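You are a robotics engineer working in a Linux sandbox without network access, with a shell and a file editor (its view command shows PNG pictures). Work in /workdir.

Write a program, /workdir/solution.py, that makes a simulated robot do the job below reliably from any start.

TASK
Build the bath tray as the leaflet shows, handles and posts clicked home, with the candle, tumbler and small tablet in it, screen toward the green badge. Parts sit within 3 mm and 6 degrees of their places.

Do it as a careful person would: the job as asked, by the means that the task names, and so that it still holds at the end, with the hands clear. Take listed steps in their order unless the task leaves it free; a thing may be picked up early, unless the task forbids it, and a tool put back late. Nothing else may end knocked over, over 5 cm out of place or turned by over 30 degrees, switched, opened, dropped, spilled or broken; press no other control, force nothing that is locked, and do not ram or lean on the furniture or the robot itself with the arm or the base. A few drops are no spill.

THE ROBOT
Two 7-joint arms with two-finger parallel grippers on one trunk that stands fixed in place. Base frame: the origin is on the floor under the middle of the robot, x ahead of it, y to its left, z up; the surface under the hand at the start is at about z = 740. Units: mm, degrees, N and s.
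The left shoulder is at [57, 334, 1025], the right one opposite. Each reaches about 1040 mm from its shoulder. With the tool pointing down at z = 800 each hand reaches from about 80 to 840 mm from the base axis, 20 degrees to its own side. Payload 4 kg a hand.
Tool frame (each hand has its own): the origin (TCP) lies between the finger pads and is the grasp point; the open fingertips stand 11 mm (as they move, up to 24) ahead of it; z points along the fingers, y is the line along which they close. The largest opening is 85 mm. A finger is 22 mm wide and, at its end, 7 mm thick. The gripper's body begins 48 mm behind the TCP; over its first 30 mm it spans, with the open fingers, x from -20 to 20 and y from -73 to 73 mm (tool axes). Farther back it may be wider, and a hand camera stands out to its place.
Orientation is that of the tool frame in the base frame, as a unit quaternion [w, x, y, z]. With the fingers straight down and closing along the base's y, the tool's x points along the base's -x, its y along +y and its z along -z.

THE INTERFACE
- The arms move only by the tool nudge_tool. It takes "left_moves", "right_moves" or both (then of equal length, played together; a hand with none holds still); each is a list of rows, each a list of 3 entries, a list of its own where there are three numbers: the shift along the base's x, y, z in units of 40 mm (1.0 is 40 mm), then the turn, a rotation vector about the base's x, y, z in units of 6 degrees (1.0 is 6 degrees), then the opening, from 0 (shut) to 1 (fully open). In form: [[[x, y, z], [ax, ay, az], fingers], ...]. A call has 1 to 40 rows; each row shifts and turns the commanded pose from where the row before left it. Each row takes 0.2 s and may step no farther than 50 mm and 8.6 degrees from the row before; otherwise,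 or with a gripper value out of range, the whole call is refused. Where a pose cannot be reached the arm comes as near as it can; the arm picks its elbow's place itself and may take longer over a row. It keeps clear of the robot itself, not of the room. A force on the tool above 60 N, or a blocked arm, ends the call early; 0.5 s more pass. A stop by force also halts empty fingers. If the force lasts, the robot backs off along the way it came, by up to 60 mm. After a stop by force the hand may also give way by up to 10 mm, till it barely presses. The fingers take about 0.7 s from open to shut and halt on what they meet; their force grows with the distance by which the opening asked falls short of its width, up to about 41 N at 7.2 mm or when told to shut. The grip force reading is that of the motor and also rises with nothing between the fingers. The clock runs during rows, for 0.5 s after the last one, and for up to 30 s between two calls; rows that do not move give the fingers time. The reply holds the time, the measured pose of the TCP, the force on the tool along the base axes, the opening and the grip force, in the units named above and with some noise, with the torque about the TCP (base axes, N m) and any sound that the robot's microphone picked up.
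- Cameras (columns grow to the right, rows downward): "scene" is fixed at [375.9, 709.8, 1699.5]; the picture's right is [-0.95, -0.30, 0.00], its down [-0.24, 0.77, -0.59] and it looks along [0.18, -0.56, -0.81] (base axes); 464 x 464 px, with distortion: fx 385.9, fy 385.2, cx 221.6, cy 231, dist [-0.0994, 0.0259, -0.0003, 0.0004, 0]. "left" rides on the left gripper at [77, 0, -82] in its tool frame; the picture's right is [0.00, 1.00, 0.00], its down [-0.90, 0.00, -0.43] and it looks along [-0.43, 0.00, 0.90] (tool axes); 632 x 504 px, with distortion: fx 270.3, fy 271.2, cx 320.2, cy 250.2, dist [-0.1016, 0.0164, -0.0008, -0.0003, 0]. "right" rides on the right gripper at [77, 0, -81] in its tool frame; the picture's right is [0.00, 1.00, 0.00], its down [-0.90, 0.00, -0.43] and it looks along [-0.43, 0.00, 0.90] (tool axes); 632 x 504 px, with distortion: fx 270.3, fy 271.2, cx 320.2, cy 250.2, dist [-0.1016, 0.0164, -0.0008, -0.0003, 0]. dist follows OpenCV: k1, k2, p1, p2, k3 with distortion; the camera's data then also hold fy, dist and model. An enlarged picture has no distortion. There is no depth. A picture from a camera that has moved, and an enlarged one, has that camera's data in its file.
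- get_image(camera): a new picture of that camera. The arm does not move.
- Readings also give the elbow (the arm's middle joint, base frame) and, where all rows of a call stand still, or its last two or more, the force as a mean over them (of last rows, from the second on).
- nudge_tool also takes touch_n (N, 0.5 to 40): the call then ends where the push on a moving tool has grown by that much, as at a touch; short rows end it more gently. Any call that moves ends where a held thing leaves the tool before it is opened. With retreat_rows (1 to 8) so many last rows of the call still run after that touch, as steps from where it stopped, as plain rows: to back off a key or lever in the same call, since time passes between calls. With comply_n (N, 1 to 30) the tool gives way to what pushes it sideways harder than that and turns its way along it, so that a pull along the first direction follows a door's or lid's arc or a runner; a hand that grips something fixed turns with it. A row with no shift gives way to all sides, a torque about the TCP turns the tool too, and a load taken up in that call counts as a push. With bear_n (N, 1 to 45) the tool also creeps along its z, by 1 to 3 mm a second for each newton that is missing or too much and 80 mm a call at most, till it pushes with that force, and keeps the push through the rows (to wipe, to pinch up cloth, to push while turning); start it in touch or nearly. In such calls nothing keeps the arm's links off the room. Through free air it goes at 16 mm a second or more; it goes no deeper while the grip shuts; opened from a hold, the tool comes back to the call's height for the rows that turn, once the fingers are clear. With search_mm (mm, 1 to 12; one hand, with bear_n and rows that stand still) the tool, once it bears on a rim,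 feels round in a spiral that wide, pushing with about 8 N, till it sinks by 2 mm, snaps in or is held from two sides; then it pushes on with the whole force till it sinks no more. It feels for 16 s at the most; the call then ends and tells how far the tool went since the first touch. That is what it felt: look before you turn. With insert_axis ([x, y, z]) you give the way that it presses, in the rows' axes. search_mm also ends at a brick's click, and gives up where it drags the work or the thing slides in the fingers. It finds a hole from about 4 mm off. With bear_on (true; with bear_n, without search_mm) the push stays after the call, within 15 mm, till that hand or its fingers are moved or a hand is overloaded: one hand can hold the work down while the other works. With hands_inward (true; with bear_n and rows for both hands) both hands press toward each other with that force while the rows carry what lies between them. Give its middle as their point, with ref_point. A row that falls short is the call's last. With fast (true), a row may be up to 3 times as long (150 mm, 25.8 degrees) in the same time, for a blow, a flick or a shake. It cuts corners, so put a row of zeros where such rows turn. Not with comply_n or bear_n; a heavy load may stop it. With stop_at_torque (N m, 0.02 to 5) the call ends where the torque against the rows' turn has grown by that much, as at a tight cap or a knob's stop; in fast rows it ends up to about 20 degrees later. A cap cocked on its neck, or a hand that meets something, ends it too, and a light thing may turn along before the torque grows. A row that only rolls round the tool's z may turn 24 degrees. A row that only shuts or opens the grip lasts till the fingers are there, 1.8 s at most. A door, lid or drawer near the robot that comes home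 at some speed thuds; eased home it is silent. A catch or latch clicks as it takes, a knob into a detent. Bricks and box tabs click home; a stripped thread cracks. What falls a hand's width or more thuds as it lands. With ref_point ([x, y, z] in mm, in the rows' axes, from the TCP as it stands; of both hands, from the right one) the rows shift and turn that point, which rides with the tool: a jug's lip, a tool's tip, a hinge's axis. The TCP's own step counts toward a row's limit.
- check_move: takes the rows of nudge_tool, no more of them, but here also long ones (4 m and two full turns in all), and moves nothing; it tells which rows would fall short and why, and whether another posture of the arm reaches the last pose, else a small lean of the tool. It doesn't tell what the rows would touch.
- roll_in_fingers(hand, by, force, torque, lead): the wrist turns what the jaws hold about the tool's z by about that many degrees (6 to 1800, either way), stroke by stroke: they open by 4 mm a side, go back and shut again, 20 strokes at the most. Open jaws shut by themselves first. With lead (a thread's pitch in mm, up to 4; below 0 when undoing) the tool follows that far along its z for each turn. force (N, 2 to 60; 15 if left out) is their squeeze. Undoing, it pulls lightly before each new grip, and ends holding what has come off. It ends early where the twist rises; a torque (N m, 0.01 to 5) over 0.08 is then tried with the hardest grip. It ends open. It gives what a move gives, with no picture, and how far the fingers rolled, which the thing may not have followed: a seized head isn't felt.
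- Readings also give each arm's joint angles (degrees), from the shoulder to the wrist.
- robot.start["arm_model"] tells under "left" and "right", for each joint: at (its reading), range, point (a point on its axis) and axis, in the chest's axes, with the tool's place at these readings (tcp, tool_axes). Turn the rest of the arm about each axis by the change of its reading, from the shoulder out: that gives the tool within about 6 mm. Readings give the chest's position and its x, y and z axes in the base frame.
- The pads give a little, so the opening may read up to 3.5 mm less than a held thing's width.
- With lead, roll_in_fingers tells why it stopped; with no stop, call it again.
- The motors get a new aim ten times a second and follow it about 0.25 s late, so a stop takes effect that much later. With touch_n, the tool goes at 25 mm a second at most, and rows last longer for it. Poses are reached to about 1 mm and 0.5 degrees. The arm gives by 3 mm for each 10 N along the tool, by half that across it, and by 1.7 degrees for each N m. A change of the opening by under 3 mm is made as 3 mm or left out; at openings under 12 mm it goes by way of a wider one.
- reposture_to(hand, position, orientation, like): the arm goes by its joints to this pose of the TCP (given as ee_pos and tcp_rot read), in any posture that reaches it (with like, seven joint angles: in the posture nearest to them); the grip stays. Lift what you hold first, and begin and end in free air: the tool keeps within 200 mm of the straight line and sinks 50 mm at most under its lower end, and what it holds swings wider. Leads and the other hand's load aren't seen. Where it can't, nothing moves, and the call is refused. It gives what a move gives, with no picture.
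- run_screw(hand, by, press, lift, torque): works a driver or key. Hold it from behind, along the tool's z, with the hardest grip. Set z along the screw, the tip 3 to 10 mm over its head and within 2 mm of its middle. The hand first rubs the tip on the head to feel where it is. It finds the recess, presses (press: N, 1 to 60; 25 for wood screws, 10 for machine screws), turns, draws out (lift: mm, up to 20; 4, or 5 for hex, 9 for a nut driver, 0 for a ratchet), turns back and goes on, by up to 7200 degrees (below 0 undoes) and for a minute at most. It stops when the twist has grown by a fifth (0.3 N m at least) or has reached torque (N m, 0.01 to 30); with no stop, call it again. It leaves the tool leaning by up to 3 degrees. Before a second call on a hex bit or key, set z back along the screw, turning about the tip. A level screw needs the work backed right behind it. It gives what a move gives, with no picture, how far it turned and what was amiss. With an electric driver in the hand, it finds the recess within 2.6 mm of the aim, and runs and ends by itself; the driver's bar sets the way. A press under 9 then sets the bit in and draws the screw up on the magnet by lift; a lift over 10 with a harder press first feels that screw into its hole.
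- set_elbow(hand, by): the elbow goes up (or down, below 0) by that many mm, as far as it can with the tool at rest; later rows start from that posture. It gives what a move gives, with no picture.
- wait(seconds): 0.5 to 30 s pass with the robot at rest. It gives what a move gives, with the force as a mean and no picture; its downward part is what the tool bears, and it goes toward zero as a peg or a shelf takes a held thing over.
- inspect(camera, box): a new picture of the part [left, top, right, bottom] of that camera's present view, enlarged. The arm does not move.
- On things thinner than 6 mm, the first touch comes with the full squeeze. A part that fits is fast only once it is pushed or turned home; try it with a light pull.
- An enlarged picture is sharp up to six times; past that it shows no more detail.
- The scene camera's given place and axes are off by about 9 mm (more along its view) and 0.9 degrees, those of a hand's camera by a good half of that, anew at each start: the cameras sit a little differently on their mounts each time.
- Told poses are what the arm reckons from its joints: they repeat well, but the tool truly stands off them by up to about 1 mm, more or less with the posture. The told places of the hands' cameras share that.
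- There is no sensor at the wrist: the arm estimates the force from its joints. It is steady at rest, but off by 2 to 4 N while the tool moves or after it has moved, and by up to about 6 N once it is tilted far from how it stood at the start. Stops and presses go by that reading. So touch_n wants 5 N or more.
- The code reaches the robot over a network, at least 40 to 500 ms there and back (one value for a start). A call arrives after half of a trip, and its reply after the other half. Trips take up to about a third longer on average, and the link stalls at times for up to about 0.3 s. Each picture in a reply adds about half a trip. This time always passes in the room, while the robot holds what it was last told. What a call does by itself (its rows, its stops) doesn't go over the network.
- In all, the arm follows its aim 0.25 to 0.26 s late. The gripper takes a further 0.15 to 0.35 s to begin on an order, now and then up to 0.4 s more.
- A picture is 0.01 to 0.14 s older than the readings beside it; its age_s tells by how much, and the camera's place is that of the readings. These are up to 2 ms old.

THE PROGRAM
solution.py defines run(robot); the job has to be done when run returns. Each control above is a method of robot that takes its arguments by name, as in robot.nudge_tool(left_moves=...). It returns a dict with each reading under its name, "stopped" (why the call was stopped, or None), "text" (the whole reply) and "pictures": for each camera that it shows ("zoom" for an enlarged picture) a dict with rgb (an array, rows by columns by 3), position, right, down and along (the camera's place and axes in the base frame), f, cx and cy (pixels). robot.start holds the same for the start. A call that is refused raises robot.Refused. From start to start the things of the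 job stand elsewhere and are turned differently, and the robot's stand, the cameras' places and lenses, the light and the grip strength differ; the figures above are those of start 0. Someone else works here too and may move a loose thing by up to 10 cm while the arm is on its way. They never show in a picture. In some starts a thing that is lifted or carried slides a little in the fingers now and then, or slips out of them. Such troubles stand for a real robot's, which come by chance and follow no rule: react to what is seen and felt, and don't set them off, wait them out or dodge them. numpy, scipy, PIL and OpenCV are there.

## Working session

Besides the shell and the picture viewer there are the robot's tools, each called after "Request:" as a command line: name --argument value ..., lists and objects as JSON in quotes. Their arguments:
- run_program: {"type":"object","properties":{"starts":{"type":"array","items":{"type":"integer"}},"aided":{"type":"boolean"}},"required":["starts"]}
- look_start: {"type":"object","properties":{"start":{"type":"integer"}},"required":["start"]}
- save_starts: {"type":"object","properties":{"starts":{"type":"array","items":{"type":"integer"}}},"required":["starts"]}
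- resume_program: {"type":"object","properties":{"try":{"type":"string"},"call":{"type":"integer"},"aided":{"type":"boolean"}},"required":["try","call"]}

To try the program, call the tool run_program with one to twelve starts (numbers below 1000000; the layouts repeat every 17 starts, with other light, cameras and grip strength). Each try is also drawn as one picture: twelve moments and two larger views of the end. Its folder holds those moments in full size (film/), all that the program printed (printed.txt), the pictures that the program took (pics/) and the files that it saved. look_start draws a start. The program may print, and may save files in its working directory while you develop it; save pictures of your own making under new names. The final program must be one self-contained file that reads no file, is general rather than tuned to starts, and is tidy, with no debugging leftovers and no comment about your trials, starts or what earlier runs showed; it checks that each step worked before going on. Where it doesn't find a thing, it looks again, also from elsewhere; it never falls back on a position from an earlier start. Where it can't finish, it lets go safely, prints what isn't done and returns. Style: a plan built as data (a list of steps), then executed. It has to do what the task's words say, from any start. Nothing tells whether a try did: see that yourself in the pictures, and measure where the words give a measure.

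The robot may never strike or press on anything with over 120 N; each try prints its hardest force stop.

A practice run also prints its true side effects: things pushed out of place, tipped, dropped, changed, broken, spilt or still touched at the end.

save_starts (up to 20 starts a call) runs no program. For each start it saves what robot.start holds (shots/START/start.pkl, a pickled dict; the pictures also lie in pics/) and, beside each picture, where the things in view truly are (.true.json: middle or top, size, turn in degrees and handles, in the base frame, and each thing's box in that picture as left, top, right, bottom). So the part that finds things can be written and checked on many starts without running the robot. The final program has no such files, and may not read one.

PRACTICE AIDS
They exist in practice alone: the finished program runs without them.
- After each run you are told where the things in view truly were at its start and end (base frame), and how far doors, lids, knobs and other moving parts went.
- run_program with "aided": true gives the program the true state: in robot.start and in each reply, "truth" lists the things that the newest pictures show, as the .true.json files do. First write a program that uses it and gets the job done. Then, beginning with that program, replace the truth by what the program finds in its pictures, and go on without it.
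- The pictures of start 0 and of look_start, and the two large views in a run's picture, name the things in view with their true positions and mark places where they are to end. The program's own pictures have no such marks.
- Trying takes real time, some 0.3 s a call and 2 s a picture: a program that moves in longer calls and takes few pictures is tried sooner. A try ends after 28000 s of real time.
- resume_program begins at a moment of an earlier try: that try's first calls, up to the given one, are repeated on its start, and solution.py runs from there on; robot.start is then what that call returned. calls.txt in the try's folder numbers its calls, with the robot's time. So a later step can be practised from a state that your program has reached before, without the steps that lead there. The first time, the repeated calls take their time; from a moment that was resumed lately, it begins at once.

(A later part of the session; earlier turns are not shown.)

```bash
cd /workdir && cat src/c_vision.py
```

```text
# ---------------------------------------------------------------- seeing


@dataclass(eq=False)
class Thing:
    shape: Shape
    pose: np.ndarray
    carrier: object = None    # the thing that it sits on or in

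    @property
    def middle(self):
        return apply(self.pose, self.shape.middle)

    @property
    def points(self):
        return apply(self.pose, self.shape.points)


def bodies_of(things):
    return Bodies([(t.pose, t.shape.solids) for t in things])


def ramp(value, low, high):
    return np.clip((value - low) / (high - low), 0, 1)


def camera_pose(picture):
    axes = np.column_stack([picture["right"], picture["down"], picture["along"]])
    return pose(picture["position"], Rotation.from_matrix(axes).as_matrix())


class Camera:
    """A hand camera: its place on the tool, as told and as measured, and the tint that it gives to the table."""

    def __init__(self, picture, tool):
        self.told = inverse(tool) @ camera_pose(picture)
        self.mount = self.told
        self.size = picture["rgb"].shape[1::-1]
        self.matrix = self.matrix_of(picture)
        self.distortion = np.asarray(picture.get("dist", np.zeros(5)), float)
        tint = -np.diff(np.log(cv2.blur(picture["rgb"][:self.size[1] // 2].astype(np.float32), (5, 5)) + 8), axis=2)
        counts, a, b = np.histogram2d(*tint.reshape(-1, 2).T, bins=50, range=[(-0.2, 0.2)] * 2)
        i, j = np.unravel_index(cv2.blur(counts, (3, 3)).argmax(), counts.shape)
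        self.tint = np.array([a[i], b[j]], np.float32) + 0.004

    @staticmethod
    def matrix_of(picture):
        return np.array([[picture["f"], 0, picture["cx"]], [0, picture.get("fy", picture["f"]), picture["cy"]], [0, 0, 1]])


class View:
    """A hand camera's picture, free of distortion, with the gripper masked out."""

    def __init__(self, picture, camera, width, tool):
        self.camera = camera
        self.tool = pose(tool[:3, 3], (camera_pose(picture) @ inverse(camera.told))[:3, :3])
        self.rgb = picture["rgb"].astype(np.float32)
        self.matrix = camera.matrix_of(picture)
        self.free = np.pad(np.ones(np.array(self.rgb.shape[:2]) - 4, np.uint8), 2)
        if "dist" in picture:
            margin = 40
            straight = self.matrix + margin * np.outer(X + Y, Z)
            maps = cv2.initUndistortRectifyMap(self.matrix, np.asarray(picture["dist"], float), None, straight,
                                               tuple(n + 2 * margin for n in camera.size), cv2.CV_32FC1)
            self.rgb = cv2.remap(self.rgb, *maps, cv2.INTER_CUBIC, borderMode=cv2.BORDER_REPLICATE).clip(0, 255)
            self.free, self.matrix = cv2.remap(self.free, *maps, cv2.INTER_NEAREST), straight
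        self.rgb = cv2.GaussianBlur(self.rgb, (0, 0), 0.6)
        self.free[self.cover([(self.tool, hand_solids(width))], 1.5 if camera.mount is not camera.told else 6) > 0] = 0
        self.colours = {}

    @property
    def eye(self):
        return self.tool @ self.camera.mount

    def project(self, points):
        """Pixel places and depths."""
        local = apply(inverse(self.eye), points)
        depth = np.maximum(local[..., 2:], 1.0)
        return local[..., :2] / depth * self.matrix.diagonal()[:2] + self.matrix[:2, 2], depth[..., 0]

    @staticmethod
    def sample(image, pixels, way=cv2.INTER_LINEAR):
        grid = pixels.clip(-9, 9000).astype(np.float32).reshape(len(pixels), -1, 2)
        return cv2.remap(image, grid, None, way).reshape(pixels.shape[:-1] + image.shape[2:])

    def shows(self, points):
        if not len(points):
            return np.zeros(0, bool)
        return self.sample(self.free, self.project(points)[0], cv2.INTER_NEAREST) > 0

    def cover(self, placed, grow=0.0):
        """A mask of the pixels that solids take up."""
        mask = np.zeros(self.rgb.shape[:2], np.uint8)
        for t, solids in placed:
            for solid in solids:
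                pixels, depth = self.project(apply(t, solid.corners(grow)))
                if depth.max() > 1:
                    cv2.fillConvexPoly(mask, cv2.convexHull(pixels.clip(-3e4, 3e4).round().astype(np.int32)), 1)
        return mask

    @cached_property
    def tones(self):
        """Hue, vividness and lightness of each pixel, as against the table."""
        logs = np.log(self.rgb + 8)
        red, yellow = np.moveaxis(-np.diff(logs, axis=2) - self.camera.tint, 2, 0)
        vivid, light = np.hypot(red, yellow), logs.mean(2)
        grey = (vivid < 0.035) & (self.free > 0) & (light > 4.3)
        return np.degrees(np.arctan2(yellow, red)), vivid, light - (np.median(light[grey]) if grey.mean() > 0.03 else 4.9)

    def colour(self, name):
        """For each pixel, how well it goes with a material, from 0 to 1."""
        if name not in self.colours:
            hue, vivid, light = self.tones
            if name in HUES:
                low, high, least = HUES[name]
                above = (hue - low + 90) % 360 - 90
                match = ramp(np.minimum(above, high - low - above), -3, 3) * ramp(vivid, least, least + 0.08)
            else:
                match = ramp(vivid, 0.2, 0.12)
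            if name == "brass":
                match = np.maximum(match, ramp(self.rgb[..., 1], 225, 245))
            elif name == "white":
                match = match * ramp(light, 0.15, 0.35)
            elif name == "black":
                size = int(55 * self.matrix[0, 0] / max(self.eye[2, 3] - TABLE, 100))
                match = match * ramp(cv2.morphologyEx(light, cv2.MORPH_BLACKHAT, np.ones((size, size))), 0.1, 0.3)
            self.colours[name] = match
        return self.colours[name]


HUES = {"wood": (51, 80, 0.12), "walnut": (18, 50, 0.08), "brass": (64, 105, 0.12), "pink": (-22, 12, 0.12),
        "teal": (155, 200, 0.12), "green": (110, 160, 0.15), "screen": (210, 325, 0.08)}


@dataclass
class Edges:
    """A model's edge points, and what the pictures show on a short line across each."""
    at: np.ndarray
    out: np.ndarray        # the direction of that line
    pixel: np.ndarray      # the size of a pixel there
    step: np.ndarray       # the spacing of the samples on the line
    profile: np.ndarray    # how clear an edge each sample is
    off: np.ndarray        # how far off the likeliest edge lies
    clear: np.ndarray      # and how clear that one is

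    @staticmethod
    def joined(many):
        return Edges(*(np.concatenate(column) for column in zip(*(vars(e).values() for e in many))))


def match_edges(view, thing, screens, reach, creases=True):
    """Looks for a thing's edges within reach (mm) of where its pose puts them. Soft edges, as of shadows, count less."""
    eye = view.eye[:3, 3]
    at, out, outline = thing.shape.seen_edges(apply(inverse(thing.pose), eye))
    at, out = apply(thing.pose, at), out @ thing.pose[:3, :3].T
    keep = view.shows(at + 1.5 * out) & view.shows(at - 1.5 * out) & (outline | creases)
    keep[keep] = ~screens.hide(at[keep] + 2 * unit(eye - at[keep]), eye, 0.5)
    if keep.sum() < 3:
        return None
    at, out, outline = at[keep], out[keep], outline[keep]
    along = unit(np.cross(out, eye - at))
    pixel = 0.1 / norm(view.project(at + 0.1 * out)[0] - view.project(at)[0])
    span = np.maximum(reach, 2.5 * pixel)
    step = np.maximum(span / 14, 0.6 * pixel)
    offsets = np.arange(-18, 19) * step[:, None]
    lines = at[:, None] + offsets[..., None] * out[:, None]
    pixels = view.project(lines)[0]
    colours = sum(view.sample(view.rgb, view.project(lines + (side * pixel[:, None] * along)[:, None])[0])
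                  for side in (-1.5, 0, 1.5)) / 3
    slope = norm(np.roll(colours, -1, 1) - np.roll(colours, 1, 1))
    free = view.sample(view.free, pixels, cv2.INTER_NEAREST)
    peak = (slope >= np.roll(slope, 1, 1)) & (slope > np.roll(slope, -1, 1)) & (np.abs(offsets) <= span[:, None] + 1e-6)
    sharp = slope - np.minimum(np.roll(slope, 4, 1), np.roll(slope, -4, 1))
    contrast = sharp.clip(0) * np.clip(1.5 * pixel / step, 1, 3)[:, None] / (colours.mean(2) + 30)
    clear = peak * np.roll(free, 2, 1) * np.roll(free, -2, 1) * contrast ** 2 / (contrast ** 2 + 0.15 ** 2)
    if thing.shape.colour not in ("steel", "screen"):
        own = view.sample(view.colour(thing.shape.colour), pixels)
        inner, outer = (sum(np.roll(own, side * k, 1) for k in (2, 3, 4)) / 3 for side in (1, -1))
        clear *= np.where(outline[:, None], (0.25 + 0.75 * inner) * (1 - 0.45 * outer), 0.6)
    profile = clear * (1 + 0.3 * np.sqrt(contrast))
    best = (profile * np.exp(-0.5 * (offsets / span[:, None]) ** 2)).argmax(1).clip(1, 35)
    row = np.arange(len(at))
    before, here, after = (slope[row, best + k] for k in (-1, 0, 1))
    fine = np.clip(0.5 * (after - before) / np.maximum(2 * here - before - after, 1e-6), -0.5, 0.5)
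    return Edges(at, out, pixel, step, profile, offsets[row, best] + fine * step, clear[row, best])


def searched_step(rows, edges, reach, freedom):
    """Tries many steps, more and more closely about the best ones, for that which puts most edge points on edges."""
    some = slice(None, None, len(rows) // 500 + 1)
    profile = cv2.filter2D(edges.profile[some].astype(np.float32), -1, np.array([[0.2, 0.65, 1, 0.65, 0.2]]))
    shifts = rows[some] / edges.step[some, None]
    spread = np.minimum(freedom, 0.55 * reach / (np.quantile(np.abs(rows), 0.95, axis=0) + 1e-6))
    chance, best = np.random.default_rng(0), np.zeros((1, 6))
    for share, count in ((1.0, 1200), (0.3, 600), (0.15, 400), (0.07, 200)):
        steps = np.vstack([best, best[chance.integers(len(best), size=count)] + share * spread * chance.normal(size=(count, 6))])
        score = np.take_along_axis(profile, (shifts @ steps.T + 18.5).clip(0, 36).astype(int), 1).mean(0)
        best = steps[np.argsort(-score * np.exp(-0.01 * np.square(steps / freedom).sum(1)))[:count // 50]]
    return best[0]


def robust_step(rows, edges, reach, stiffness, pull):
    """Least squares that gives less and less heed to edges that disagree. Gives the step and its information."""
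    step, off, clear, pixel = np.zeros(rows.shape[1]), edges.off, edges.clear, edges.pixel
    for share in (1.0, 0.7, 0.5, 0.35, 0.25, 0.2):
        scale = np.maximum(share * reach, 0.6 * pixel)
        weight = clear / (1 + ((off - rows @ step) / scale) ** 2) ** 2 / (0.5 ** 2 + pixel ** 2 + (0.15 * reach) ** 2)
        information = rows.T @ (rows * weight[:, None]) + np.diag(stiffness)
        step = np.linalg.solve(information, rows.T @ (weight * off) + stiffness * pull)
    return step, information


def nudged(t, pivot, step):
    """Pose t shifted and turned by six numbers given in the axes of the pivot."""
    return pivot @ pose(step[:3], turn(step[3:])) @ inverse(pivot) @ t


def motion_rows(edges, pivot):
    """How far each edge point moves across its edge with each of the six numbers of a step."""
    axes = pivot[:3, :3]
    return np.hstack([edges.out @ axes, np.radians(np.cross(edges.at - pivot[:3, 3], edges.out) @ axes)])


FLAT = (20, 20, 0.01, 0.01, 0.01, 10)     # how far a fit may shift and turn a thing that lies on a level top


@dataclass
class Fit:
    pose: np.ndarray
    support: float = 0.0      # the share of the edges in view that were found in their place
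    count: int = 0            # edge points in view
    doubt: float = 99.0       # how ill the pictures fix its middle, mm


def fit(views, thing, others, reaches=(12, 3, 1.5, 1.2), freedom=FLAT, pivot=None, riders=()):
    """Moves a thing's model, with the things that ride on it, till its edges lie on those of the pictures."""
    pivot = pose(thing.middle) if pivot is None else pivot
    total, stiffness = np.zeros(6), 1 / np.square(freedom)
    group = [thing, *riders]
    others = [t for t in others if t not in group]
    pairs = [(k, v) for k, t in enumerate(group) for v in views if v.shows(apply(t.pose, t.shape.points[::3])).any()]
    for reach in reaches:
        moved = [Thing(t.shape, nudged(t.pose, pivot, total)) for t in group]
        screens = {k: bodies_of(others + moved[:k] + moved[k + 1:]) for k in dict(pairs)}
        found = [m for m in (match_edges(v, moved[k], screens[k], reach) for k, v in pairs) if m]
        if not found:
            return Fit(thing.pose)
        edges = Edges.joined(found)
        rows = motion_rows(edges, shifted(pivot, pivot[:3, :3] @ total[:3]))
        if reach > 4:
            step = searched_step(rows, edges, reach, freedom)
        else:
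            step, information = robust_step(rows, edges, reach, stiffness, -total)
        total += step
    agree = ramp(edges.clear, 0.03, 0.2) * (np.abs(edges.off - rows @ step) < np.maximum(0.8, 0.9 * edges.pixel))
    return Fit(nudged(thing.pose, pivot, total), np.average(agree, weights=1 / np.maximum(edges.pixel, 1) ** 2),
               len(agree), np.sqrt(np.linalg.eigvalsh(np.linalg.inv(information)[:3, :3]).max()))


def standout(views, thing, others):
    """How far a thing's colour fills its outline in the pictures and stops there, from 0 to 1."""
    sums = np.zeros((2, 2))
    for view in views:
        if not view.shows(apply(thing.pose, thing.shape.points[::3])).any():
            continue
        inside, edge, around = (view.cover([(thing.pose, thing.shape.solids)], grow) for grow in (-1, 2, 7))
        open_ = view.free * (1 - view.cover([(t.pose, t.shape.solids) for t in others if t is not thing], 1))
        for k, mask in enumerate((inside * open_, around * (1 - edge) * open_)):
            sums[k] += view.colour(thing.shape.colour)[mask > 0].sum(), mask.sum()
    within, beside = sums[:, 0] / (sums[:, 1] + 30)
    return within - beside


def darkness(views, thing, spot):
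    """How much darker a spot of a thing is than the ring around it; None if no view shows it."""
    points = apply(thing.pose, spot + np.vstack([circle(6) * 1.5, circle(12) * 10.5]))
    total = weights = 0.0
    for view in views:
        if view.shows(points).all():
            pixels, depth = view.project(points)
            light = np.log(view.sample(view.rgb, pixels).mean(1) + 8)
            weight = unit(view.eye[:3, 3] - points[0])[2] ** 2 / depth[0] ** 2
            total, weights = total + weight * (np.median(light[6:]) - light[:6].mean()), weights + weight
    return total / weights if weights else None


def calibrate(camera, views, things):
    """Finds the camera's true place on the tool from views of things that lie flat on the table."""
    stiffness = 1 / np.square(np.r_[6, 6, 6, 0.7, 0.7, 0.7, np.tile(FLAT, len(things))])
    total = np.zeros(len(stiffness))
    for reach in (16, 12, 8, 5, 3, 2, 1.5):
        rows, found = [], []
        for (k, thing), view in product(enumerate(things), views):
            match = match_edges(view, thing, bodies_of(t for t in things if t is not thing), reach, creases=reach < 4)
            if match:
                block = np.zeros((len(match.at), len(stiffness)))
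                block[:, :6] = -motion_rows(match, view.eye)
                block[:, 6 * k + 6:6 * k + 12] = motion_rows(match, pose(thing.middle))
                rows.append(block)
                found.append(match)
        step, _ = robust_step(np.vstack(rows), Edges.joined(found), reach, stiffness, -total)
        total += step
        camera.mount = camera.mount @ pose(step[:3], turn(step[3:6]))
        for thing, move in zip(things, step[6:].reshape(-1, 6)):
            thing.pose = nudged(thing.pose, pose(thing.middle), move)


CELL = 3.0
WORKTOP = ((240, 990), (-780, 840))


def propose(views, shape, rest, known, area=WORKTOP, count=3, yaws=None, atop=False):
    """Poses at which a shape, resting in a given way, would fill patches of its colour that no known thing explains.

    With atop, it may lie on top of the known things.
    """
    xs, ys = (np.arange(low, high, CELL) for low, high in area)
    ground = np.stack(np.meshgrid(xs, ys, [0.0], indexing="ij"), -1)[:, :, 0]
    heights = apply(rest, shape.corners)[:, 2]
    levels = heights.min() + np.ptp(heights) * np.array(shape.slices if np.ptp(heights) > 24 else [0.45])
    filled, seen = np.zeros((2, len(levels)) + ground.shape[:2], np.float32)
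    placed = [(t.pose, t.shape.solids) for t in known if not atop or t.shape.colour == shape.colour]
    for view in views:
        unexplained = (view.free * (1 - view.cover(placed, 2))).astype(np.float32)
        colour = view.colour(shape.colour)
        if shape.colour == "black":      # close to other things, dark is more often their shadow
            colour = colour * (1 - 0.6 * view.cover(placed, 14).astype(np.float32))
        for k, level in enumerate(levels):
            pixels = view.project(ground + Z * level)[0]
            weight = view.sample(unexplained, pixels) * unit(view.eye[:3, 3] - ground - Z * level)[..., 2] ** 4
            filled[k] += weight * view.sample(colour, pixels)
            seen[k] += weight
    maps = (filled + 0.025 * atop) / (seen + 0.05)
    taken = np.zeros_like(maps)
    for thing in [] if atop else known:
        for solid, (k, level) in product(thing.shape.solids, enumerate(levels)):
            corners = apply(thing.pose, solid.corners(-1))
            if corners[:, 2].min() < level < corners[:, 2].max() and np.abs(thing.pose[2, :3]).max() > 0.99:
                cells = (corners - ground[0, 0])[:, 1::-1] / CELL
                cv2.fillConvexPoly(taken[k], cv2.convexHull(cells.round().astype(np.int32)), 1.0)
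    n = int(shape.radius / CELL) + 5
    patch = np.stack(np.meshgrid(*[np.arange(-n, n + 1) * CELL] * 2, [0.0], indexing="ij"), -1).reshape(-1, 3)
    stamps = []
    for level in levels:
        inside = shape.bodies.distance(apply(inverse(rest), patch + Z * level)).reshape(2 * n + 1, -1) <= 0
        away = cv2.distanceTransform((~inside).astype(np.uint8), cv2.DIST_L2, 5) * CELL
        stamps.append([inside, (away > 3.5) & (away < 11)])
    stamps = np.array(stamps, np.float32)
    stamps = stamps[:, 0] / stamps[:, 0].sum() - stamps[:, 1] / stamps[:, 1].sum()
    upright = abs(rest[2, 2]) > 0.99
    if yaws is None:
        yaws = [0.0] if upright and not shape.fold else np.arange(0, 360 / (shape.fold if upright else 1), 400 / shape.radius)
    best, best_yaw = np.full(ground.shape[:2], -1.0), np.zeros(ground.shape[:2])
    for yaw in yaws:
        spin = cv2.getRotationMatrix2D((n, n), yaw, 1)
        score = 0
        for colour, full, stamp in zip(maps, taken, stamps):
            stamp = cv2.warpAffine(stamp, spin, stamp.shape)
            score += cv2.filter2D(colour, -1, stamp, borderType=cv2.BORDER_REPLICATE)
            score -= 2 * cv2.filter2D(full, -1, stamp.clip(0), borderType=cv2.BORDER_CONSTANT)
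        best_yaw[score > best] = yaw
        best = np.maximum(best, score)
    proposals = []
    for _ in range(count):
        i, j = np.unravel_index(best.argmax(), best.shape)
        if best[i, j] > 0.15:
            proposals.append(planar(xs[i], ys[j], 0, best_yaw[i, j]) @ rest)
        best[norm(ground - ground[i, j]) < 36] = -1
    return proposals
```

```bash
cd /workdir && cat src/d_arm.py src/e_bench.py
```

```text
# ---------------------------------------------------------------- arms

WRIST_BACK = 310.0     # from the TCP to the wrist's centre


class Chain:
    """An arm's kinematics; foresees the joint angles that the robot's own controller will pick."""

    def __init__(self, start, side):
        model = start["arm_model"][side]
        self.chest = pose(start["chest position"], np.array(start["chest axes"]).T)
        self.at = np.array(model["at"])
        self.points = np.array(model["point"])
        self.axes = unit(np.array(model["axis"]))
        self.tool = pose(model["tcp"], Rotation.from_matrix(np.array(model["tool_axes"]).T).as_matrix())
        self.low, self.high = np.array(model["range"]).T + np.array([[5, 5, 5, 12, 5, 4, 6], [-5, -5, -5, -2, -5, -4, -6]])
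        self.shoulder = apply(self.chest, self.points[1])
        self.sign = 1 if side == "left" else -1

    def forward(self, joints):
        """The tool's pose and the joints' points and axes."""
        rotation, shift = self.chest[:3, :3], self.chest[:3, 3]
        points, axes = [], []
        for point, axis, change in zip(self.points, self.axes, joints - self.at):
            points.append(rotation @ point + shift)
            axes.append(rotation @ axis)
            rotation = rotation @ turn(axis * change)
            shift = points[-1] - rotation @ point
        return pose(shift, rotation) @ self.tool, np.array(points), np.array(axes)

    def solve(self, joints, goal, rounds=6):
        """The nearest joint angles that put the tool at goal, limits aside; None if there are none."""
        for _ in range(rounds):
            tool, points, axes = self.forward(joints)
            error = np.r_[(goal - tool)[:3, 3] / 300, cv2.Rodrigues(goal[:3, :3] @ tool[:3, :3].T)[0].ravel()]
            if norm(error) < 0.003:
                return joints
            jacobian = np.vstack([np.cross(axes, tool[:3, 3] - points).T / 300, axes.T])
            change = np.degrees(jacobian.T @ np.linalg.solve(jacobian @ jacobian.T + 1e-4 * np.eye(6), error))
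            joints = joints + change * min(1, 20 / np.abs(change).max())
        return None

    def allows(self, joints):
        if joints is None or (joints < self.low).any() or (joints > self.high).any():
            return False
        return self.forward(joints)[1][3, 2] > self.shoulder[2] + 60

    def follow(self, joints, path):
        """The joint angles at the end of a path of tool poses; None if a limit is met on the way."""
        for goal in path:
            joints = self.solve(joints, goal)
            if not self.allows(joints):
                return None
        return joints

    def within_reach(self, tool, spare=0.0):
        """The pose itself, or shifted level toward or away from the shoulder till the arm can take it."""
        wrist = tool[:3, 3] - WRIST_BACK * tool[:3, 2] - self.shoulder
        level = np.sqrt(max(np.clip(norm(wrist), 262 + spare, 725 - spare) ** 2 - wrist[2] ** 2, 0))
        return shifted(tool, unit(wrist * (1, 1, 0)) * (level - norm(wrist[:2])))

    def posture(self, goal):
        """Joint angles for a tool pose with the elbow high; None if the pose is out of reach."""
        wrist = goal[:3, 3] - WRIST_BACK * goal[:3, 2] - self.shoulder
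        if not 255 < norm(wrist) < 730:
            return None
        joints = np.array([-self.sign * heading(wrist), 35, 0, 85, 0, 60, 0.0])
        tool = self.forward(joints)[0]
        roll = heading(goal[:3, 1]) - heading(tool[:3, 1])
        joints[6] = (180 - self.sign * roll) % 360 - 180
        for between in glide(self.forward(joints)[0], goal, step=80, turn_step=20):
            joints = self.solve(joints, between, 10)
            if joints is None:
                return None
        joints = (joints + 180) % 360 - 180
        return joints if self.allows(joints) else None


class Trouble(Exception):
    """A step did not go as planned."""


class Arm:
    """One arm with its gripper and hand camera."""

    def __init__(self, robot, side):
        self.robot, self.side = robot, side
        self.chain = Chain(robot.start, side)
        self.sign = self.chain.sign
        self.opening = 85.0
        self.note(robot.start)
        self.aim = self.tool
        self.camera = Camera(robot.start["pictures"][side], self.tool)
        self.load = self.hold = None      # the thing in the fingers, and its pose in the tool frame
        self.clicks = 0

    def note(self, reply):
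        w, x, y, z = reply[self.side + "_tcp_rot"]
        self.tool = pose(reply[self.side + "_ee_pos"], Rotation.from_quat([x, y, z, w]).as_matrix())
        self.joints = np.array(reply[self.side + "_joint angles"])
        self.force = np.array(reply[self.side + "_force"])
        self.width = reply[self.side + "_width"]
        self.reply = reply

    def play(self, path, opening=None, rest=0, **options):
        """Runs through tool poses, a row each. Returns why the robot stopped early, or None."""
        if opening is not None:
            self.opening = float(np.clip(opening, 0, 85))
        path = list(path) or [self.aim]
        path += path[-1:] * rest
        for first in range(0, len(path), 40):
            rows, stations = [], [self.aim] + path[first:first + 40]
            for goal in stations[1:]:
                rows.append([((goal - self.aim)[:3, 3] / 40).tolist(), (turn_between(self.aim, goal) / 6).tolist(),
                             self.opening / 85])
                self.aim = goal
            reply = self.robot.nudge_tool(**{self.side + "_moves": rows}, **options)
            self.note(reply)
            self.clicks += reply["text"].count("click")
            stop = reply["stopped"] or ("out of reach" if "out of reach" in reply["text"] else None)
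            if stop:      # the commanded pose stays on the path, as far along as the tool got
                line = np.array([t for a, b in zip(stations, stations[1:]) for t in [a] + glide(a, b, step=0.5, turn_step=0.25)])
                self.aim = line[(np.square(line - self.tool) * (1e4, 1e4, 1e4, 1)).sum((1, 2)).argmin()]
                return stop
        return None

    def look(self, points=None):
        """A new view; enlarged about the points, if some are given."""
        if points is not None:
            local = apply(inverse(self.tool @ self.camera.mount), points)
            local = local[local[:, 2] > 0.5 * norm(local)]
            if len(local):
                pixels = cv2.projectPoints(local, np.zeros(3), np.zeros(3), self.camera.matrix, self.camera.distortion)[0][:, 0]
                size = np.array(self.camera.size)
                half = size / 2 * np.clip(((np.ptp(pixels, axis=0) + 40) / size).max(), 0.25, 1)
                centre = np.clip((pixels.min(0) + pixels.max(0)) / 2, half, size - half)
                window = np.r_[centre - half, centre + half].round().astype(int).tolist()
                return View(*self.snapshot(window))
        return View(*self.snapshot())

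    def snapshot(self, window=None):
        if window:
            picture = self.robot.inspect(camera=self.side, box=window)["pictures"]["zoom"]
        else:
            picture = self.robot.get_image(camera=self.side)["pictures"][self.side]
        return picture, self.camera, self.width, self.tool

    def reposture(self, goal):
        joints = self.chain.posture(goal)
        if joints is None:
            raise Trouble("the arm has no posture for that pose")
        x, y, z, w = Rotation.from_matrix(goal[:3, :3]).as_quat()
        self.note(self.robot.reposture_to(hand=self.side, position=goal[:3, 3].tolist(), orientation=[w, x, y, z],
                                          like=joints.tolist()))
        self.aim = goal


def tool_down(x, y, z, camera_heading):
    """A tool pose with the fingers down and the camera on the side of the given heading."""
    return pose((x, y, z), turn(Z * camera_heading) @ turn(X * 180))




# ---------------------------------------------------------------- the bench

UPRIGHT, ON_ITS_SIDE, UPSIDE_DOWN = (turn(X * a) for a in (0, 90, 180))
LEANING = (20, 20, 2, 2, 2, 10)
FACING = range(-160, -19, 3)


@dataclass
class Item:
    """An entry of the parts list, with the ways in which it may rest."""
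    shape: Shape
    count: int = 1
    rests: tuple = (UPRIGHT,)
    level: float = TABLE
    freedom: tuple = FLAT
    yaws: range = None


KIT = [Item(TABLET, rests=(turn(-X * 16),), level=TABLE + 8, freedom=LEANING, yaws=FACING),
       Item(TUMBLER), Item(HOLDER), Item(PEG_SLAT, 2), Item(PLAIN_SLAT, 3), Item(SOCKET_SLAT, 2), Item(LEDGE), Item(BAR),
       Item(BLOCK), Item(POST, 2), Item(DISH), Item(CANDLE), Item(HANDLE, 2, rests=(UPRIGHT, ON_ITS_SIDE))]
LEAFLET_ITEM = Item(LEAFLET, rests=(turn(-X * 35),), level=TABLE + 3, freedom=LEANING, yaws=FACING)


def spun(thing, by):
    """A thing's pose after a turn about the vertical through its middle."""
    return nudged(thing.pose, pose(thing.middle), np.r_[0, 0, 0, Z * by])


def marked(views, thing):
    if thing.shape.mark is None or thing.pose[2, 2] < 0.7:
        return True
    spot, dark = thing.shape.mark
    depth = darkness(views, thing, np.array(spot))
    return depth is None or (depth > 0.35) == dark


class Bench:
    """What is known of the things on the table."""

    def __init__(self, frame):
        self.frame = frame
        self.things = [frame]
        self.outline = cv2.convexHull(frame.points[:, :2].astype(np.float32))     # the table reaches at least this far

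    def riders(self, thing):
        return [t for t in self.things if t.carrier is thing]

    def loose(self, shape):
        return [t for t in self.things if t.shape is shape and t.carrier is not self.frame]

    def without(self, *left_out):
        return [t for t in self.things if t not in left_out]

    def move(self, thing, to):
        for rider in self.riders(thing):
            self.move(rider, to @ inverse(thing.pose) @ rider.pose)
        thing.pose = to

    def forget(self, thing):
        self.things = self.without(thing, *self.riders(thing))

    def missing(self, item):
        return item.count - sum(t.shape is item.shape for t in self.things)

    def gone(self, views):
        """The loose things that the views should show well, but do not."""
        gone = []
        for thing in self.things:
            near = [v for v in views if norm(v.eye[:3, 3] - thing.middle) < 380 and v.shows(thing.points).mean() > 0.6]
            if near and thing.carrier is None and thing.shape not in (FRAME, STAND, LEAFLET):
                result = fit(near, thing, self.things, (3, 1.5), (2, 2, 1, 0.5, 0.5, 1))
                if result.count > 0.3 * len(thing.shape.edges) and result.support < 0.3:
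                    gone.append(thing)
        return gone

    def likeness(self, views, thing, support):
        """How well the pictures bear out a thing that is not yet known, up to 1; -1 if it cannot be."""
        if not marked(views, thing) or bodies_of(self.things).distance(thing.points).min() < -5:
            return -1.0
        return support * standout(views, thing, self.things)

    def find(self, views, item, area=WORKTOP):
        """Adds the things of an item that are still missing, as far as the views show them."""
        shape = item.shape
        missing = self.missing(item)
        if missing <= 0:
            return
        found = []
        for rest in item.rests:
            for guess in propose(views, shape, shape.resting(rest, item.level), self.things, area, missing + 5, item.yaws):
                two_ways = item.yaws is None and (shape.fold == 1 or rest is ON_ITS_SIDE)
                for by in (0, 180)[:1 + two_ways]:
                    result = fit(views, Thing(shape, spun(Thing(shape, guess), by)), self.things,
                                 (14, 3, 1.5) if item.freedom is FLAT else (30, 14, 6, 3, 1.5), item.freedom)
                    thing = Thing(shape, result.pose)
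                    found.append((self.likeness(views, thing, result.support), thing))
        for likeness, thing in sorted(found, key=lambda entry: -entry[0]):
            if missing and likeness > LEAST_LIKENESS.get(shape.colour, 0.4) and all(
                    norm(thing.middle - t.middle) > 20 and bodies_of([t]).distance(thing.middle[None]) > 3
                    for t in self.things if t.shape is shape):
                self.add(views, thing)
                missing -= 1

    def settled(self, thing):
        """The pose in which a thing would come to rest on what is under it."""
        points, levels = thing.points, np.arange(TABLE, TABLE + 75, 3)
        columns = (points * (1, 1, 0))[:, None] + Z * levels[:, None]
        solid = bodies_of(self.things).distance(columns.reshape(-1, 3), 1).reshape(len(points), -1) < 0
        ground = np.where(solid, levels + 1.5, TABLE).max(1)
        arms = points - thing.middle
        rise, *slope = linprog(X, -np.column_stack([np.ones(len(arms)), arms[:, 1], -arms[:, 0]]), points[:, 2] - ground,
                               bounds=[(None, None), (-0.5, 0.5), (-0.5, 0.5)]).x
        return nudged(thing.pose, pose(thing.middle), np.r_[Z * rise, np.degrees(slope), 0])

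    def find_tumbled(self, views, shape, area):
        """Adds a thing that may lie any way up, on the table or on other things."""
        found = []
        for rest in (UPRIGHT, ON_ITS_SIDE, UPSIDE_DOWN):
            guesses = [Thing(shape, t) for rise in (0, 20, 40)
                       for t in propose(views, shape, shape.resting(rest, TABLE + rise), self.things, area, 2, atop=True)]
            for guess, by in product(guesses, (0, 180)[:1 + (shape.fold == 1 or rest is ON_ITS_SIDE)]):
                thing = Thing(shape, self.settled(Thing(shape, spun(guess, by))))
                result = fit(views, thing, self.things, (20, 10, 5, 3, 1.5), (20, 20, 8, 10, 10, 15))
                thing.pose = result.pose
                if self.likeness(views, thing, 1) > -0.2 and thing.points[:, 2].min() > TABLE - 4:
                    found.append((result.support * result.count / (result.count + 30), thing))
        support, thing = max(found, key=lambda entry: entry[0], default=(0, None))
        if support > 0.45:
            self.things.append(thing)

    def add(self, views, thing):
        self.things.append(thing)
        if thing.shape is not LEAFLET:
            self.outline = cv2.convexHull(np.vstack([self.outline[:, 0], thing.middle[:2]]).astype(np.float32))
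        if thing.shape is TABLET:
            self.things = [t for t in self.things if t.shape is not STAND]
            self.things.append(Thing(STAND, planar(*thing.pose[:2, 3], TABLE, heading(thing.pose[:3, 0]))))
        if thing.shape is BLOCK:
            posts = [fit(views, Thing(POST, thing.pose @ pose((x, 0, 7))), self.things, (2.5, 1.5), (1, 1) + (0.01,) * 4)
                     for x in (-30, 30)]
            for post in sorted(posts, key=lambda p: -p.support)[:2 - sum(t.shape is POST for t in self.things)]:
                if post.support > 0.25:
                    self.things.append(Thing(POST, post.pose, thing))

    def measure_tray(self, views, reaches=(5, 2.5, 1.2)):
        """Brings the tray's pose up to date. Returns whether the views showed it well enough."""
        deck = [t for t in self.riders(self.frame) if t.shape.colour in ("wood", "walnut")]
        level = planar(*self.frame.pose[:3, 3], heading(self.frame.pose[:3, 0]))
        self.move(self.frame, level)
        result = fit(views, self.frame, self.things, reaches, (10, 10, 1, 0.01, 0.01, 3), riders=deck)
        if result.support > 0.4 and result.count > 40:
            self.move(self.frame, result.pose)
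            return True
        return reaches[0] < 20 and self.measure_tray(views, (24, 16, 10, 5, 2.5, 1.2))


LEAST_LIKENESS = {"screen": 0.15, "black": 0.29, "white": 0.2, "brass": 0.25, "steel": 0.1}
```

```bash
cd /workdir && cat src/f_grips.py src/g_plan.py
```

```text
# ---------------------------------------------------------------- choosing grips and ways


@dataclass
class Site:
    """Where a shape can be gripped."""
    point: tuple
    width: float
    across: np.ndarray = None      # the line along which the fingers close; any line across z if None
    bites: tuple = (5, 3, 1, -1)   # how far the fingertips may pass the point
    cost: float = 0.0
    tips: tuple = (0,)             # by how much the grip may tip the thing about its x
    squeeze: float = 8.0

    @cached_property
    def grips(self):
        """Tool poses in the shape's frame, at the deepest bite."""
        lines, step = (circle(24), 15) if self.across is None else ((self.across, -self.across), 7.5)
        ways = [(line, turn(line * a) @ -Z) for line in lines for a in np.arange(0, 360, step)]
        return np.array([pose(self.point + way * (self.bites[0] - fingertip(self.width)),
                              np.column_stack([np.cross(line, way), line, way])) for line, way in ways])


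def along_a_strip(height, width, **more):
    return [Site((x, 0, height / 2), width, Y, cost=abs(x) / 25, **more) for x in (0, -20, 20, -40, 40, -60, 60)]


SLAT_SITES = along_a_strip(14, 44, tips=(0, -6, 6))
STRIP_TIPS = (0, -7, 7, -11, 11, -15, 15)
SITES = {
    PLAIN_SLAT: SLAT_SITES,
    PEG_SLAT: SLAT_SITES,
    SOCKET_SLAT: SLAT_SITES + [Site((25, 0, 21), 26, cost=1.5)],
    LEDGE: along_a_strip(20, 26, tips=STRIP_TIPS, bites=(8, 6, 4, 2, 0)),
    BAR: along_a_strip(14, 20, tips=STRIP_TIPS),
    HANDLE: [Site((x, 0, 27), 22, Y, (12, 8), cost=abs(x) / 15) for x in (0, -15, 15)]
            + [Site((x, 0, z), 21.6, X, (6, 4), cost=3 - z / 4) for x in (-42, 42) for z in (5, 3)],
    POST: [Site((0, 0, 66), 14, None, (12, 8, 4, 0)), Site((0, 0, 47), 14, None, (8, 4, 0), cost=1)],
    DISH: [Site((0, 0, 14), 48, None, (9, 6, 3))],
    HOLDER: [Site((0, 0, 15), 59, None, (9, 6, 3))],
    CANDLE: [Site((0, 0, 32), 38, None, (11, 8, 5), squeeze=5)],
    TUMBLER: [Site((0, 0, 72), 55, None, (12, 8), squeeze=5)],
    TABLET: [Site((x, 0, 122), 7, Y, (13, 9), cost=abs(x) / 20, tips=(8, 16, 22), squeeze=6) for x in (0, -25, 25)],
}
GAPS = (10, 6.5, 4, 2.5)     # between an open finger and the thing
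LONGEST_FALL = 10.0          # where the fingers reach below a thing that is set down


@lru_cache(maxsize=None)
def hand_points(width):
    """Points all over the hand and the wrist, and the room that each wants around it."""
    points = []
    for solid in hand_solids(width) + WRIST:
        spacing = 5 if solid.pose[2, 3] > -20 else 12
        if solid.round:
            points += [np.linspace(*solid.corners().reshape(2, -1, 3), int(solid.half[2] / 8)).reshape(-1, 3)]
        else:
            points += [solid.edges(spacing)[:, 0], solid.corners()]
    points = np.vstack(points)
    return points, 1.5 + 6.5 * ramp(-points[:, 2], 10, 90)


def hand_fits(tool, width, obstacles, spare=0.0):
    points, room = hand_points(round(width))
    points = apply(tool, points)
    return (points[:, 2] - TABLE > room).all() and (obstacles.distance(points, 12 + spare) > room + spare).all()


def widest_gap(tool, width, obstacles, gaps=GAPS):
    """How far the fingers can stand off a thing of that width as the hand comes or goes; None if it does not fit."""
    if hand_fits(tool, width, obstacles):
        for gap in gaps:
            if all(hand_fits(tool @ pose(-Z * back), min(width + 2 * gap, 85), obstacles, min(gap - 2.5, 2) * (back > 0))
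                   for back in (0, 6, 20, 45)):
                return gap
    return None


def strain(chain, tools):
    """How awkward tool poses are for an arm; infinite for those that it cannot take."""
    tilt = np.degrees(np.arccos(np.clip(-tools[..., 2, 2], -1, 1)))
    wrist = tools[..., :3, 3] - WRIST_BACK * tools[..., :3, 2] - chain.shoulder
    reach = norm(wrist)
    camera = tools[..., :2, 0] + tools[..., :2, 2] * (tools[..., 2, 0] / (1.001 - tools[..., 2, 2]))[..., None]
    twist = np.degrees(np.arccos(np.clip((unit(camera) * unit(wrist[..., :2])).sum(-1), -1, 1)))
    cost = tilt / 30 + (tilt / 45) ** 2 + 1.5 * ramp(reach, 680, 725) + 2 * ramp(reach, 330, 260) + twist / 500 + 2 * ramp(twist, 130, 170)
    return np.where((tilt < 72) & (reach > 262) & (reach < 722), cost, np.inf)


@dataclass
class Move:
    """A way to take a thing to a pose."""
    arm: Arm
    thing: Thing
    site: Site
    tip: np.ndarray      # how the grip tips the thing, in its own frame
    grip: np.ndarray     # the tool in the frame of the gripped thing
    gap: float
    goal: np.ndarray
    cost: float

    def grasp(self):
        """The tool's pose as it comes to the thing, and once it has tipped it."""
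        end = self.thing.pose @ self.tip @ self.grip
        lead = self.thing.pose[:3, :3] @ (self.site.point - apply(self.tip, self.site.point))
        return shifted(end, lead * (1, 1, 0)), end


def alike(shape, place):
    """The poses in which a shape looks as it does at a place."""
    return np.array([place @ planar(0, 0, 0, a) for a in np.arange(0, 360, 360 / (shape.fold or 24))])


def best_move(arms, thing, goal, others, fall=0.0, leeway=np.zeros(3), shunned=()):
    """The easiest way to grip a thing and set it at the goal, or at most fall above it; None if there is none.

    The arm has to be able to go on from the goal by leeway. Grips like those of the shunned moves cost more.
    """
    obstacles, own = bodies_of(others), thing.shape.cores
    goals = alike(thing.shape, goal)
    choices = []
    for arm, site in product(arms, SITES[thing.shape]):
        ends = goals[:, None] @ site.grips
        at_goal = np.maximum(strain(arm.chain, ends), strain(arm.chain, pose(leeway) @ ends))
        tried = sum(2 * (norm((site.grips - m.grip)[:, :3, 3]) < 10) * (site.grips[:, :3, 0] @ m.grip[:3, 0] > 0.9)
                    for m in shunned)
        for by in site.tips:
            hinge = pose(-Y * np.sign(by) * site.width / 2)
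            tip = hinge @ pose(rotation=turn(X * by)) @ inverse(hinge)
            tipping = 0 if thing.shape is TABLET else abs(by) * site.width / 100
            cost = at_goal + strain(arm.chain, thing.pose @ tip @ site.grips) + site.cost + tipping + tried
            choices += [(cost[i, j], arm, site, tip, site.grips[j], goals[i]) for i, j in np.argwhere(np.isfinite(cost))]
    known = {}

    def checked(test, tool, *more):
        key = (test, tool.round(2).tobytes(), *more[:1])
        if key not in known:
            known[key] = test(tool, *more)
        return known[key]

    def spares_it(grip, width):
        return own.distance(apply(grip, hand_points(round(width + 3))[0]), 5).min() > 0.5

    def lacks(tool, width):
        points, room = hand_points(round(width))
        return max(0.0, (TABLE + room + 0.1 - apply(tool, points)[:, 2]).max())

    for cost, arm, site, tip, deepest, end in sorted(choices, key=lambda choice: choice[0]):
        for bite in site.bites:
            grip = deepest @ pose(Z * (bite - site.bites[0]))
            lift = checked(lacks, end @ grip, site.width)
            move = Move(arm, thing, site, tip, grip, 0, shifted(end, Z * lift), cost + lift / 4)
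            entry, grasp = move.grasp()
            if lift > fall or checked(lacks, grasp, site.width) or not checked(spares_it, grip, site.width):
                continue
            move.gap = checked(widest_gap, entry, site.width, obstacles)
            if move.gap and checked(widest_gap, move.goal @ grip, site.width, obstacles):
                if all(checked(arm.chain.posture, t) is not None for t in (entry, move.goal @ grip)):
                    return move
                break
    return None


def free_spots(bench, thing, near):
    """Places on the table with room for a thing, those on its way to a point first."""
    spots = np.array([(x, y, TABLE + 10) for x, y in product(*(np.arange(*span, 30.0) for span in WORKTOP))
                      if cv2.pointPolygonTest(bench.outline, (x, y), True) > 0.7 * thing.shape.radius])
    room = bodies_of(bench.without(thing)).distance(spots, 150) - np.ptp(thing.shape.corners[:, 0]) / 2
    cost = norm(spots - near) + 0.5 * norm(spots - thing.middle) - 2 * room.clip(0, 60)
    chosen = []
    for spot in spots[room > 15][np.argsort(cost[room > 15])]:
        if all(norm(spot - other) > 70 for other in chosen):
            chosen.append(spot)
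    return chosen


def best_relay(arms, bench, thing, goal, shunned=()):
    """A move that sets a thing on the table where a new grip takes it to the goal, or at least stands it up."""
    others = bench.without(thing)
    for rest in (UPRIGHT, ON_ITS_SIDE):
        found = []
        for rank, spot in enumerate(free_spots(bench, thing, goal[:3, 3])[:12]):
            for yaw in range(0, 360, 45) if rest is ON_ITS_SIDE or thing.shape.fold else [0]:
                halt = planar(*spot[:2], 0, yaw) @ thing.shape.resting(rest)
                onward = goal if rest is UPRIGHT else planar(*spot[:2], TABLE, yaw)
                second = best_move(arms, Thing(thing.shape, halt), onward, others, fall=LONGEST_FALL * (onward is not goal))
                first = second and best_move(arms, thing, halt, others, fall=LONGEST_FALL, shunned=shunned)
                if first:
                    found.append((first.cost + second.cost + rank / 4, first))
            if len(found) > 6:
                break
        if found:
            return min(found, key=lambda entry: entry[0])[1]
    return None


def way_to(arm, goal, obstacles):
    """Tool poses that lead up, across and down to the goal, as low as is safe; None if the joints do not allow it."""
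    points = hand_points(round(max(arm.opening, arm.width)))[0][::2]
    if arm.load:
        points = np.vstack([points, apply(arm.hold, arm.load.shape.points)])

    def room(tool):
        placed = apply(tool, points)
        return min(obstacles.distance(placed, 30).min(), placed[:, 2].min() - TABLE)

    start = arm.aim
    ends = min(room(start), room(goal))
    if norm((goal - start)[:3, 3]) < 50 and norm(turn_between(start, goal)) < 25:
        path = glide(start, goal, step=20)
        if all(room(t) > min(ends - 1, 10) for t in path) and arm.chain.follow(arm.joints, path) is not None:
            return path
    for laps, level in product((0, -1, 1), np.arange(min(start[2, 3], goal[2, 3]), 1130, 20)):
        up, over = (arm.chain.within_reach(shifted(t, Z * max(0, level - t[2, 3]))) for t in (start, goal))
        across = [arm.chain.within_reach(t) for t in glide(up, over, laps, step=34)]
        if all(room(t) > 24 for t in [up] + across):
            path = glide(start, up) + across + glide(over, goal)
            if arm.chain.follow(arm.joints, path) is not None:
                return path
    return None


# ---------------------------------------------------------------- the plan


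@dataclass(eq=False)
class Step:
    """A part and its place on the tray: x runs away from the badge and y along the frame, to the left of it."""
    shape: Shape
    place: np.ndarray
    sink: float              # how far it goes down over its pegs or into its seat
    clicks: bool = False
    lean: float = 0.0        # how far it leans back at the end
    needs: tuple = ()        # the shapes that it rests on
    part: Thing = None

    @property
    def final(self):
        return self.place @ pose(rotation=turn(-X * self.lean))

    def __str__(self):
        y = self.place[1, 3]
        return f"{self.shape.name} ({'middle' if y == 0 else 'left' if y > 0 else 'right'})"


CUP_FLOOR = DECK + 12
PLAN = (
    [Step(SOCKET_SLAT, planar(0, k * PITCH, RAIL_TOP), 11) for k in (1, -1)]
    + [Step(PLAIN_SLAT, planar(0, k * PITCH, RAIL_TOP), 11) for k in (-2, 0, 2)]
    + [Step(PEG_SLAT, planar(0, k * PITCH, RAIL_TOP), 11) for k in (3, -3)]
    + [Step(HANDLE, planar(0, y, RAIL_TOP), 11, clicks=True) for y in (-262, 262)]
    + [Step(POST, planar(25, k * PITCH, DECK), 16, clicks=True, needs=(SOCKET_SLAT,)) for k in (1, -1)]
    + [Step(LEDGE, planar(-25, 0, DECK, 90), 9, needs=(SOCKET_SLAT, PLAIN_SLAT)),
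       Step(BAR, planar(25, 0, DECK + 84, 90), 10, needs=(POST,)),
       Step(HOLDER, planar(0, -3 * PITCH, DECK), 9, needs=(PEG_SLAT,)),
       Step(DISH, planar(0, 3 * PITCH, DECK), 9, needs=(PEG_SLAT,)),
       Step(CANDLE, planar(0, 3 * PITCH, CUP_FLOOR), 14, needs=(DISH,)),
       Step(TUMBLER, planar(0, -3 * PITCH, CUP_FLOOR), 15, needs=(HOLDER,)),
       Step(TABLET, planar(-26, 0, DECK + 12, -90), 8, lean=24, needs=(LEDGE, BAR))])
```

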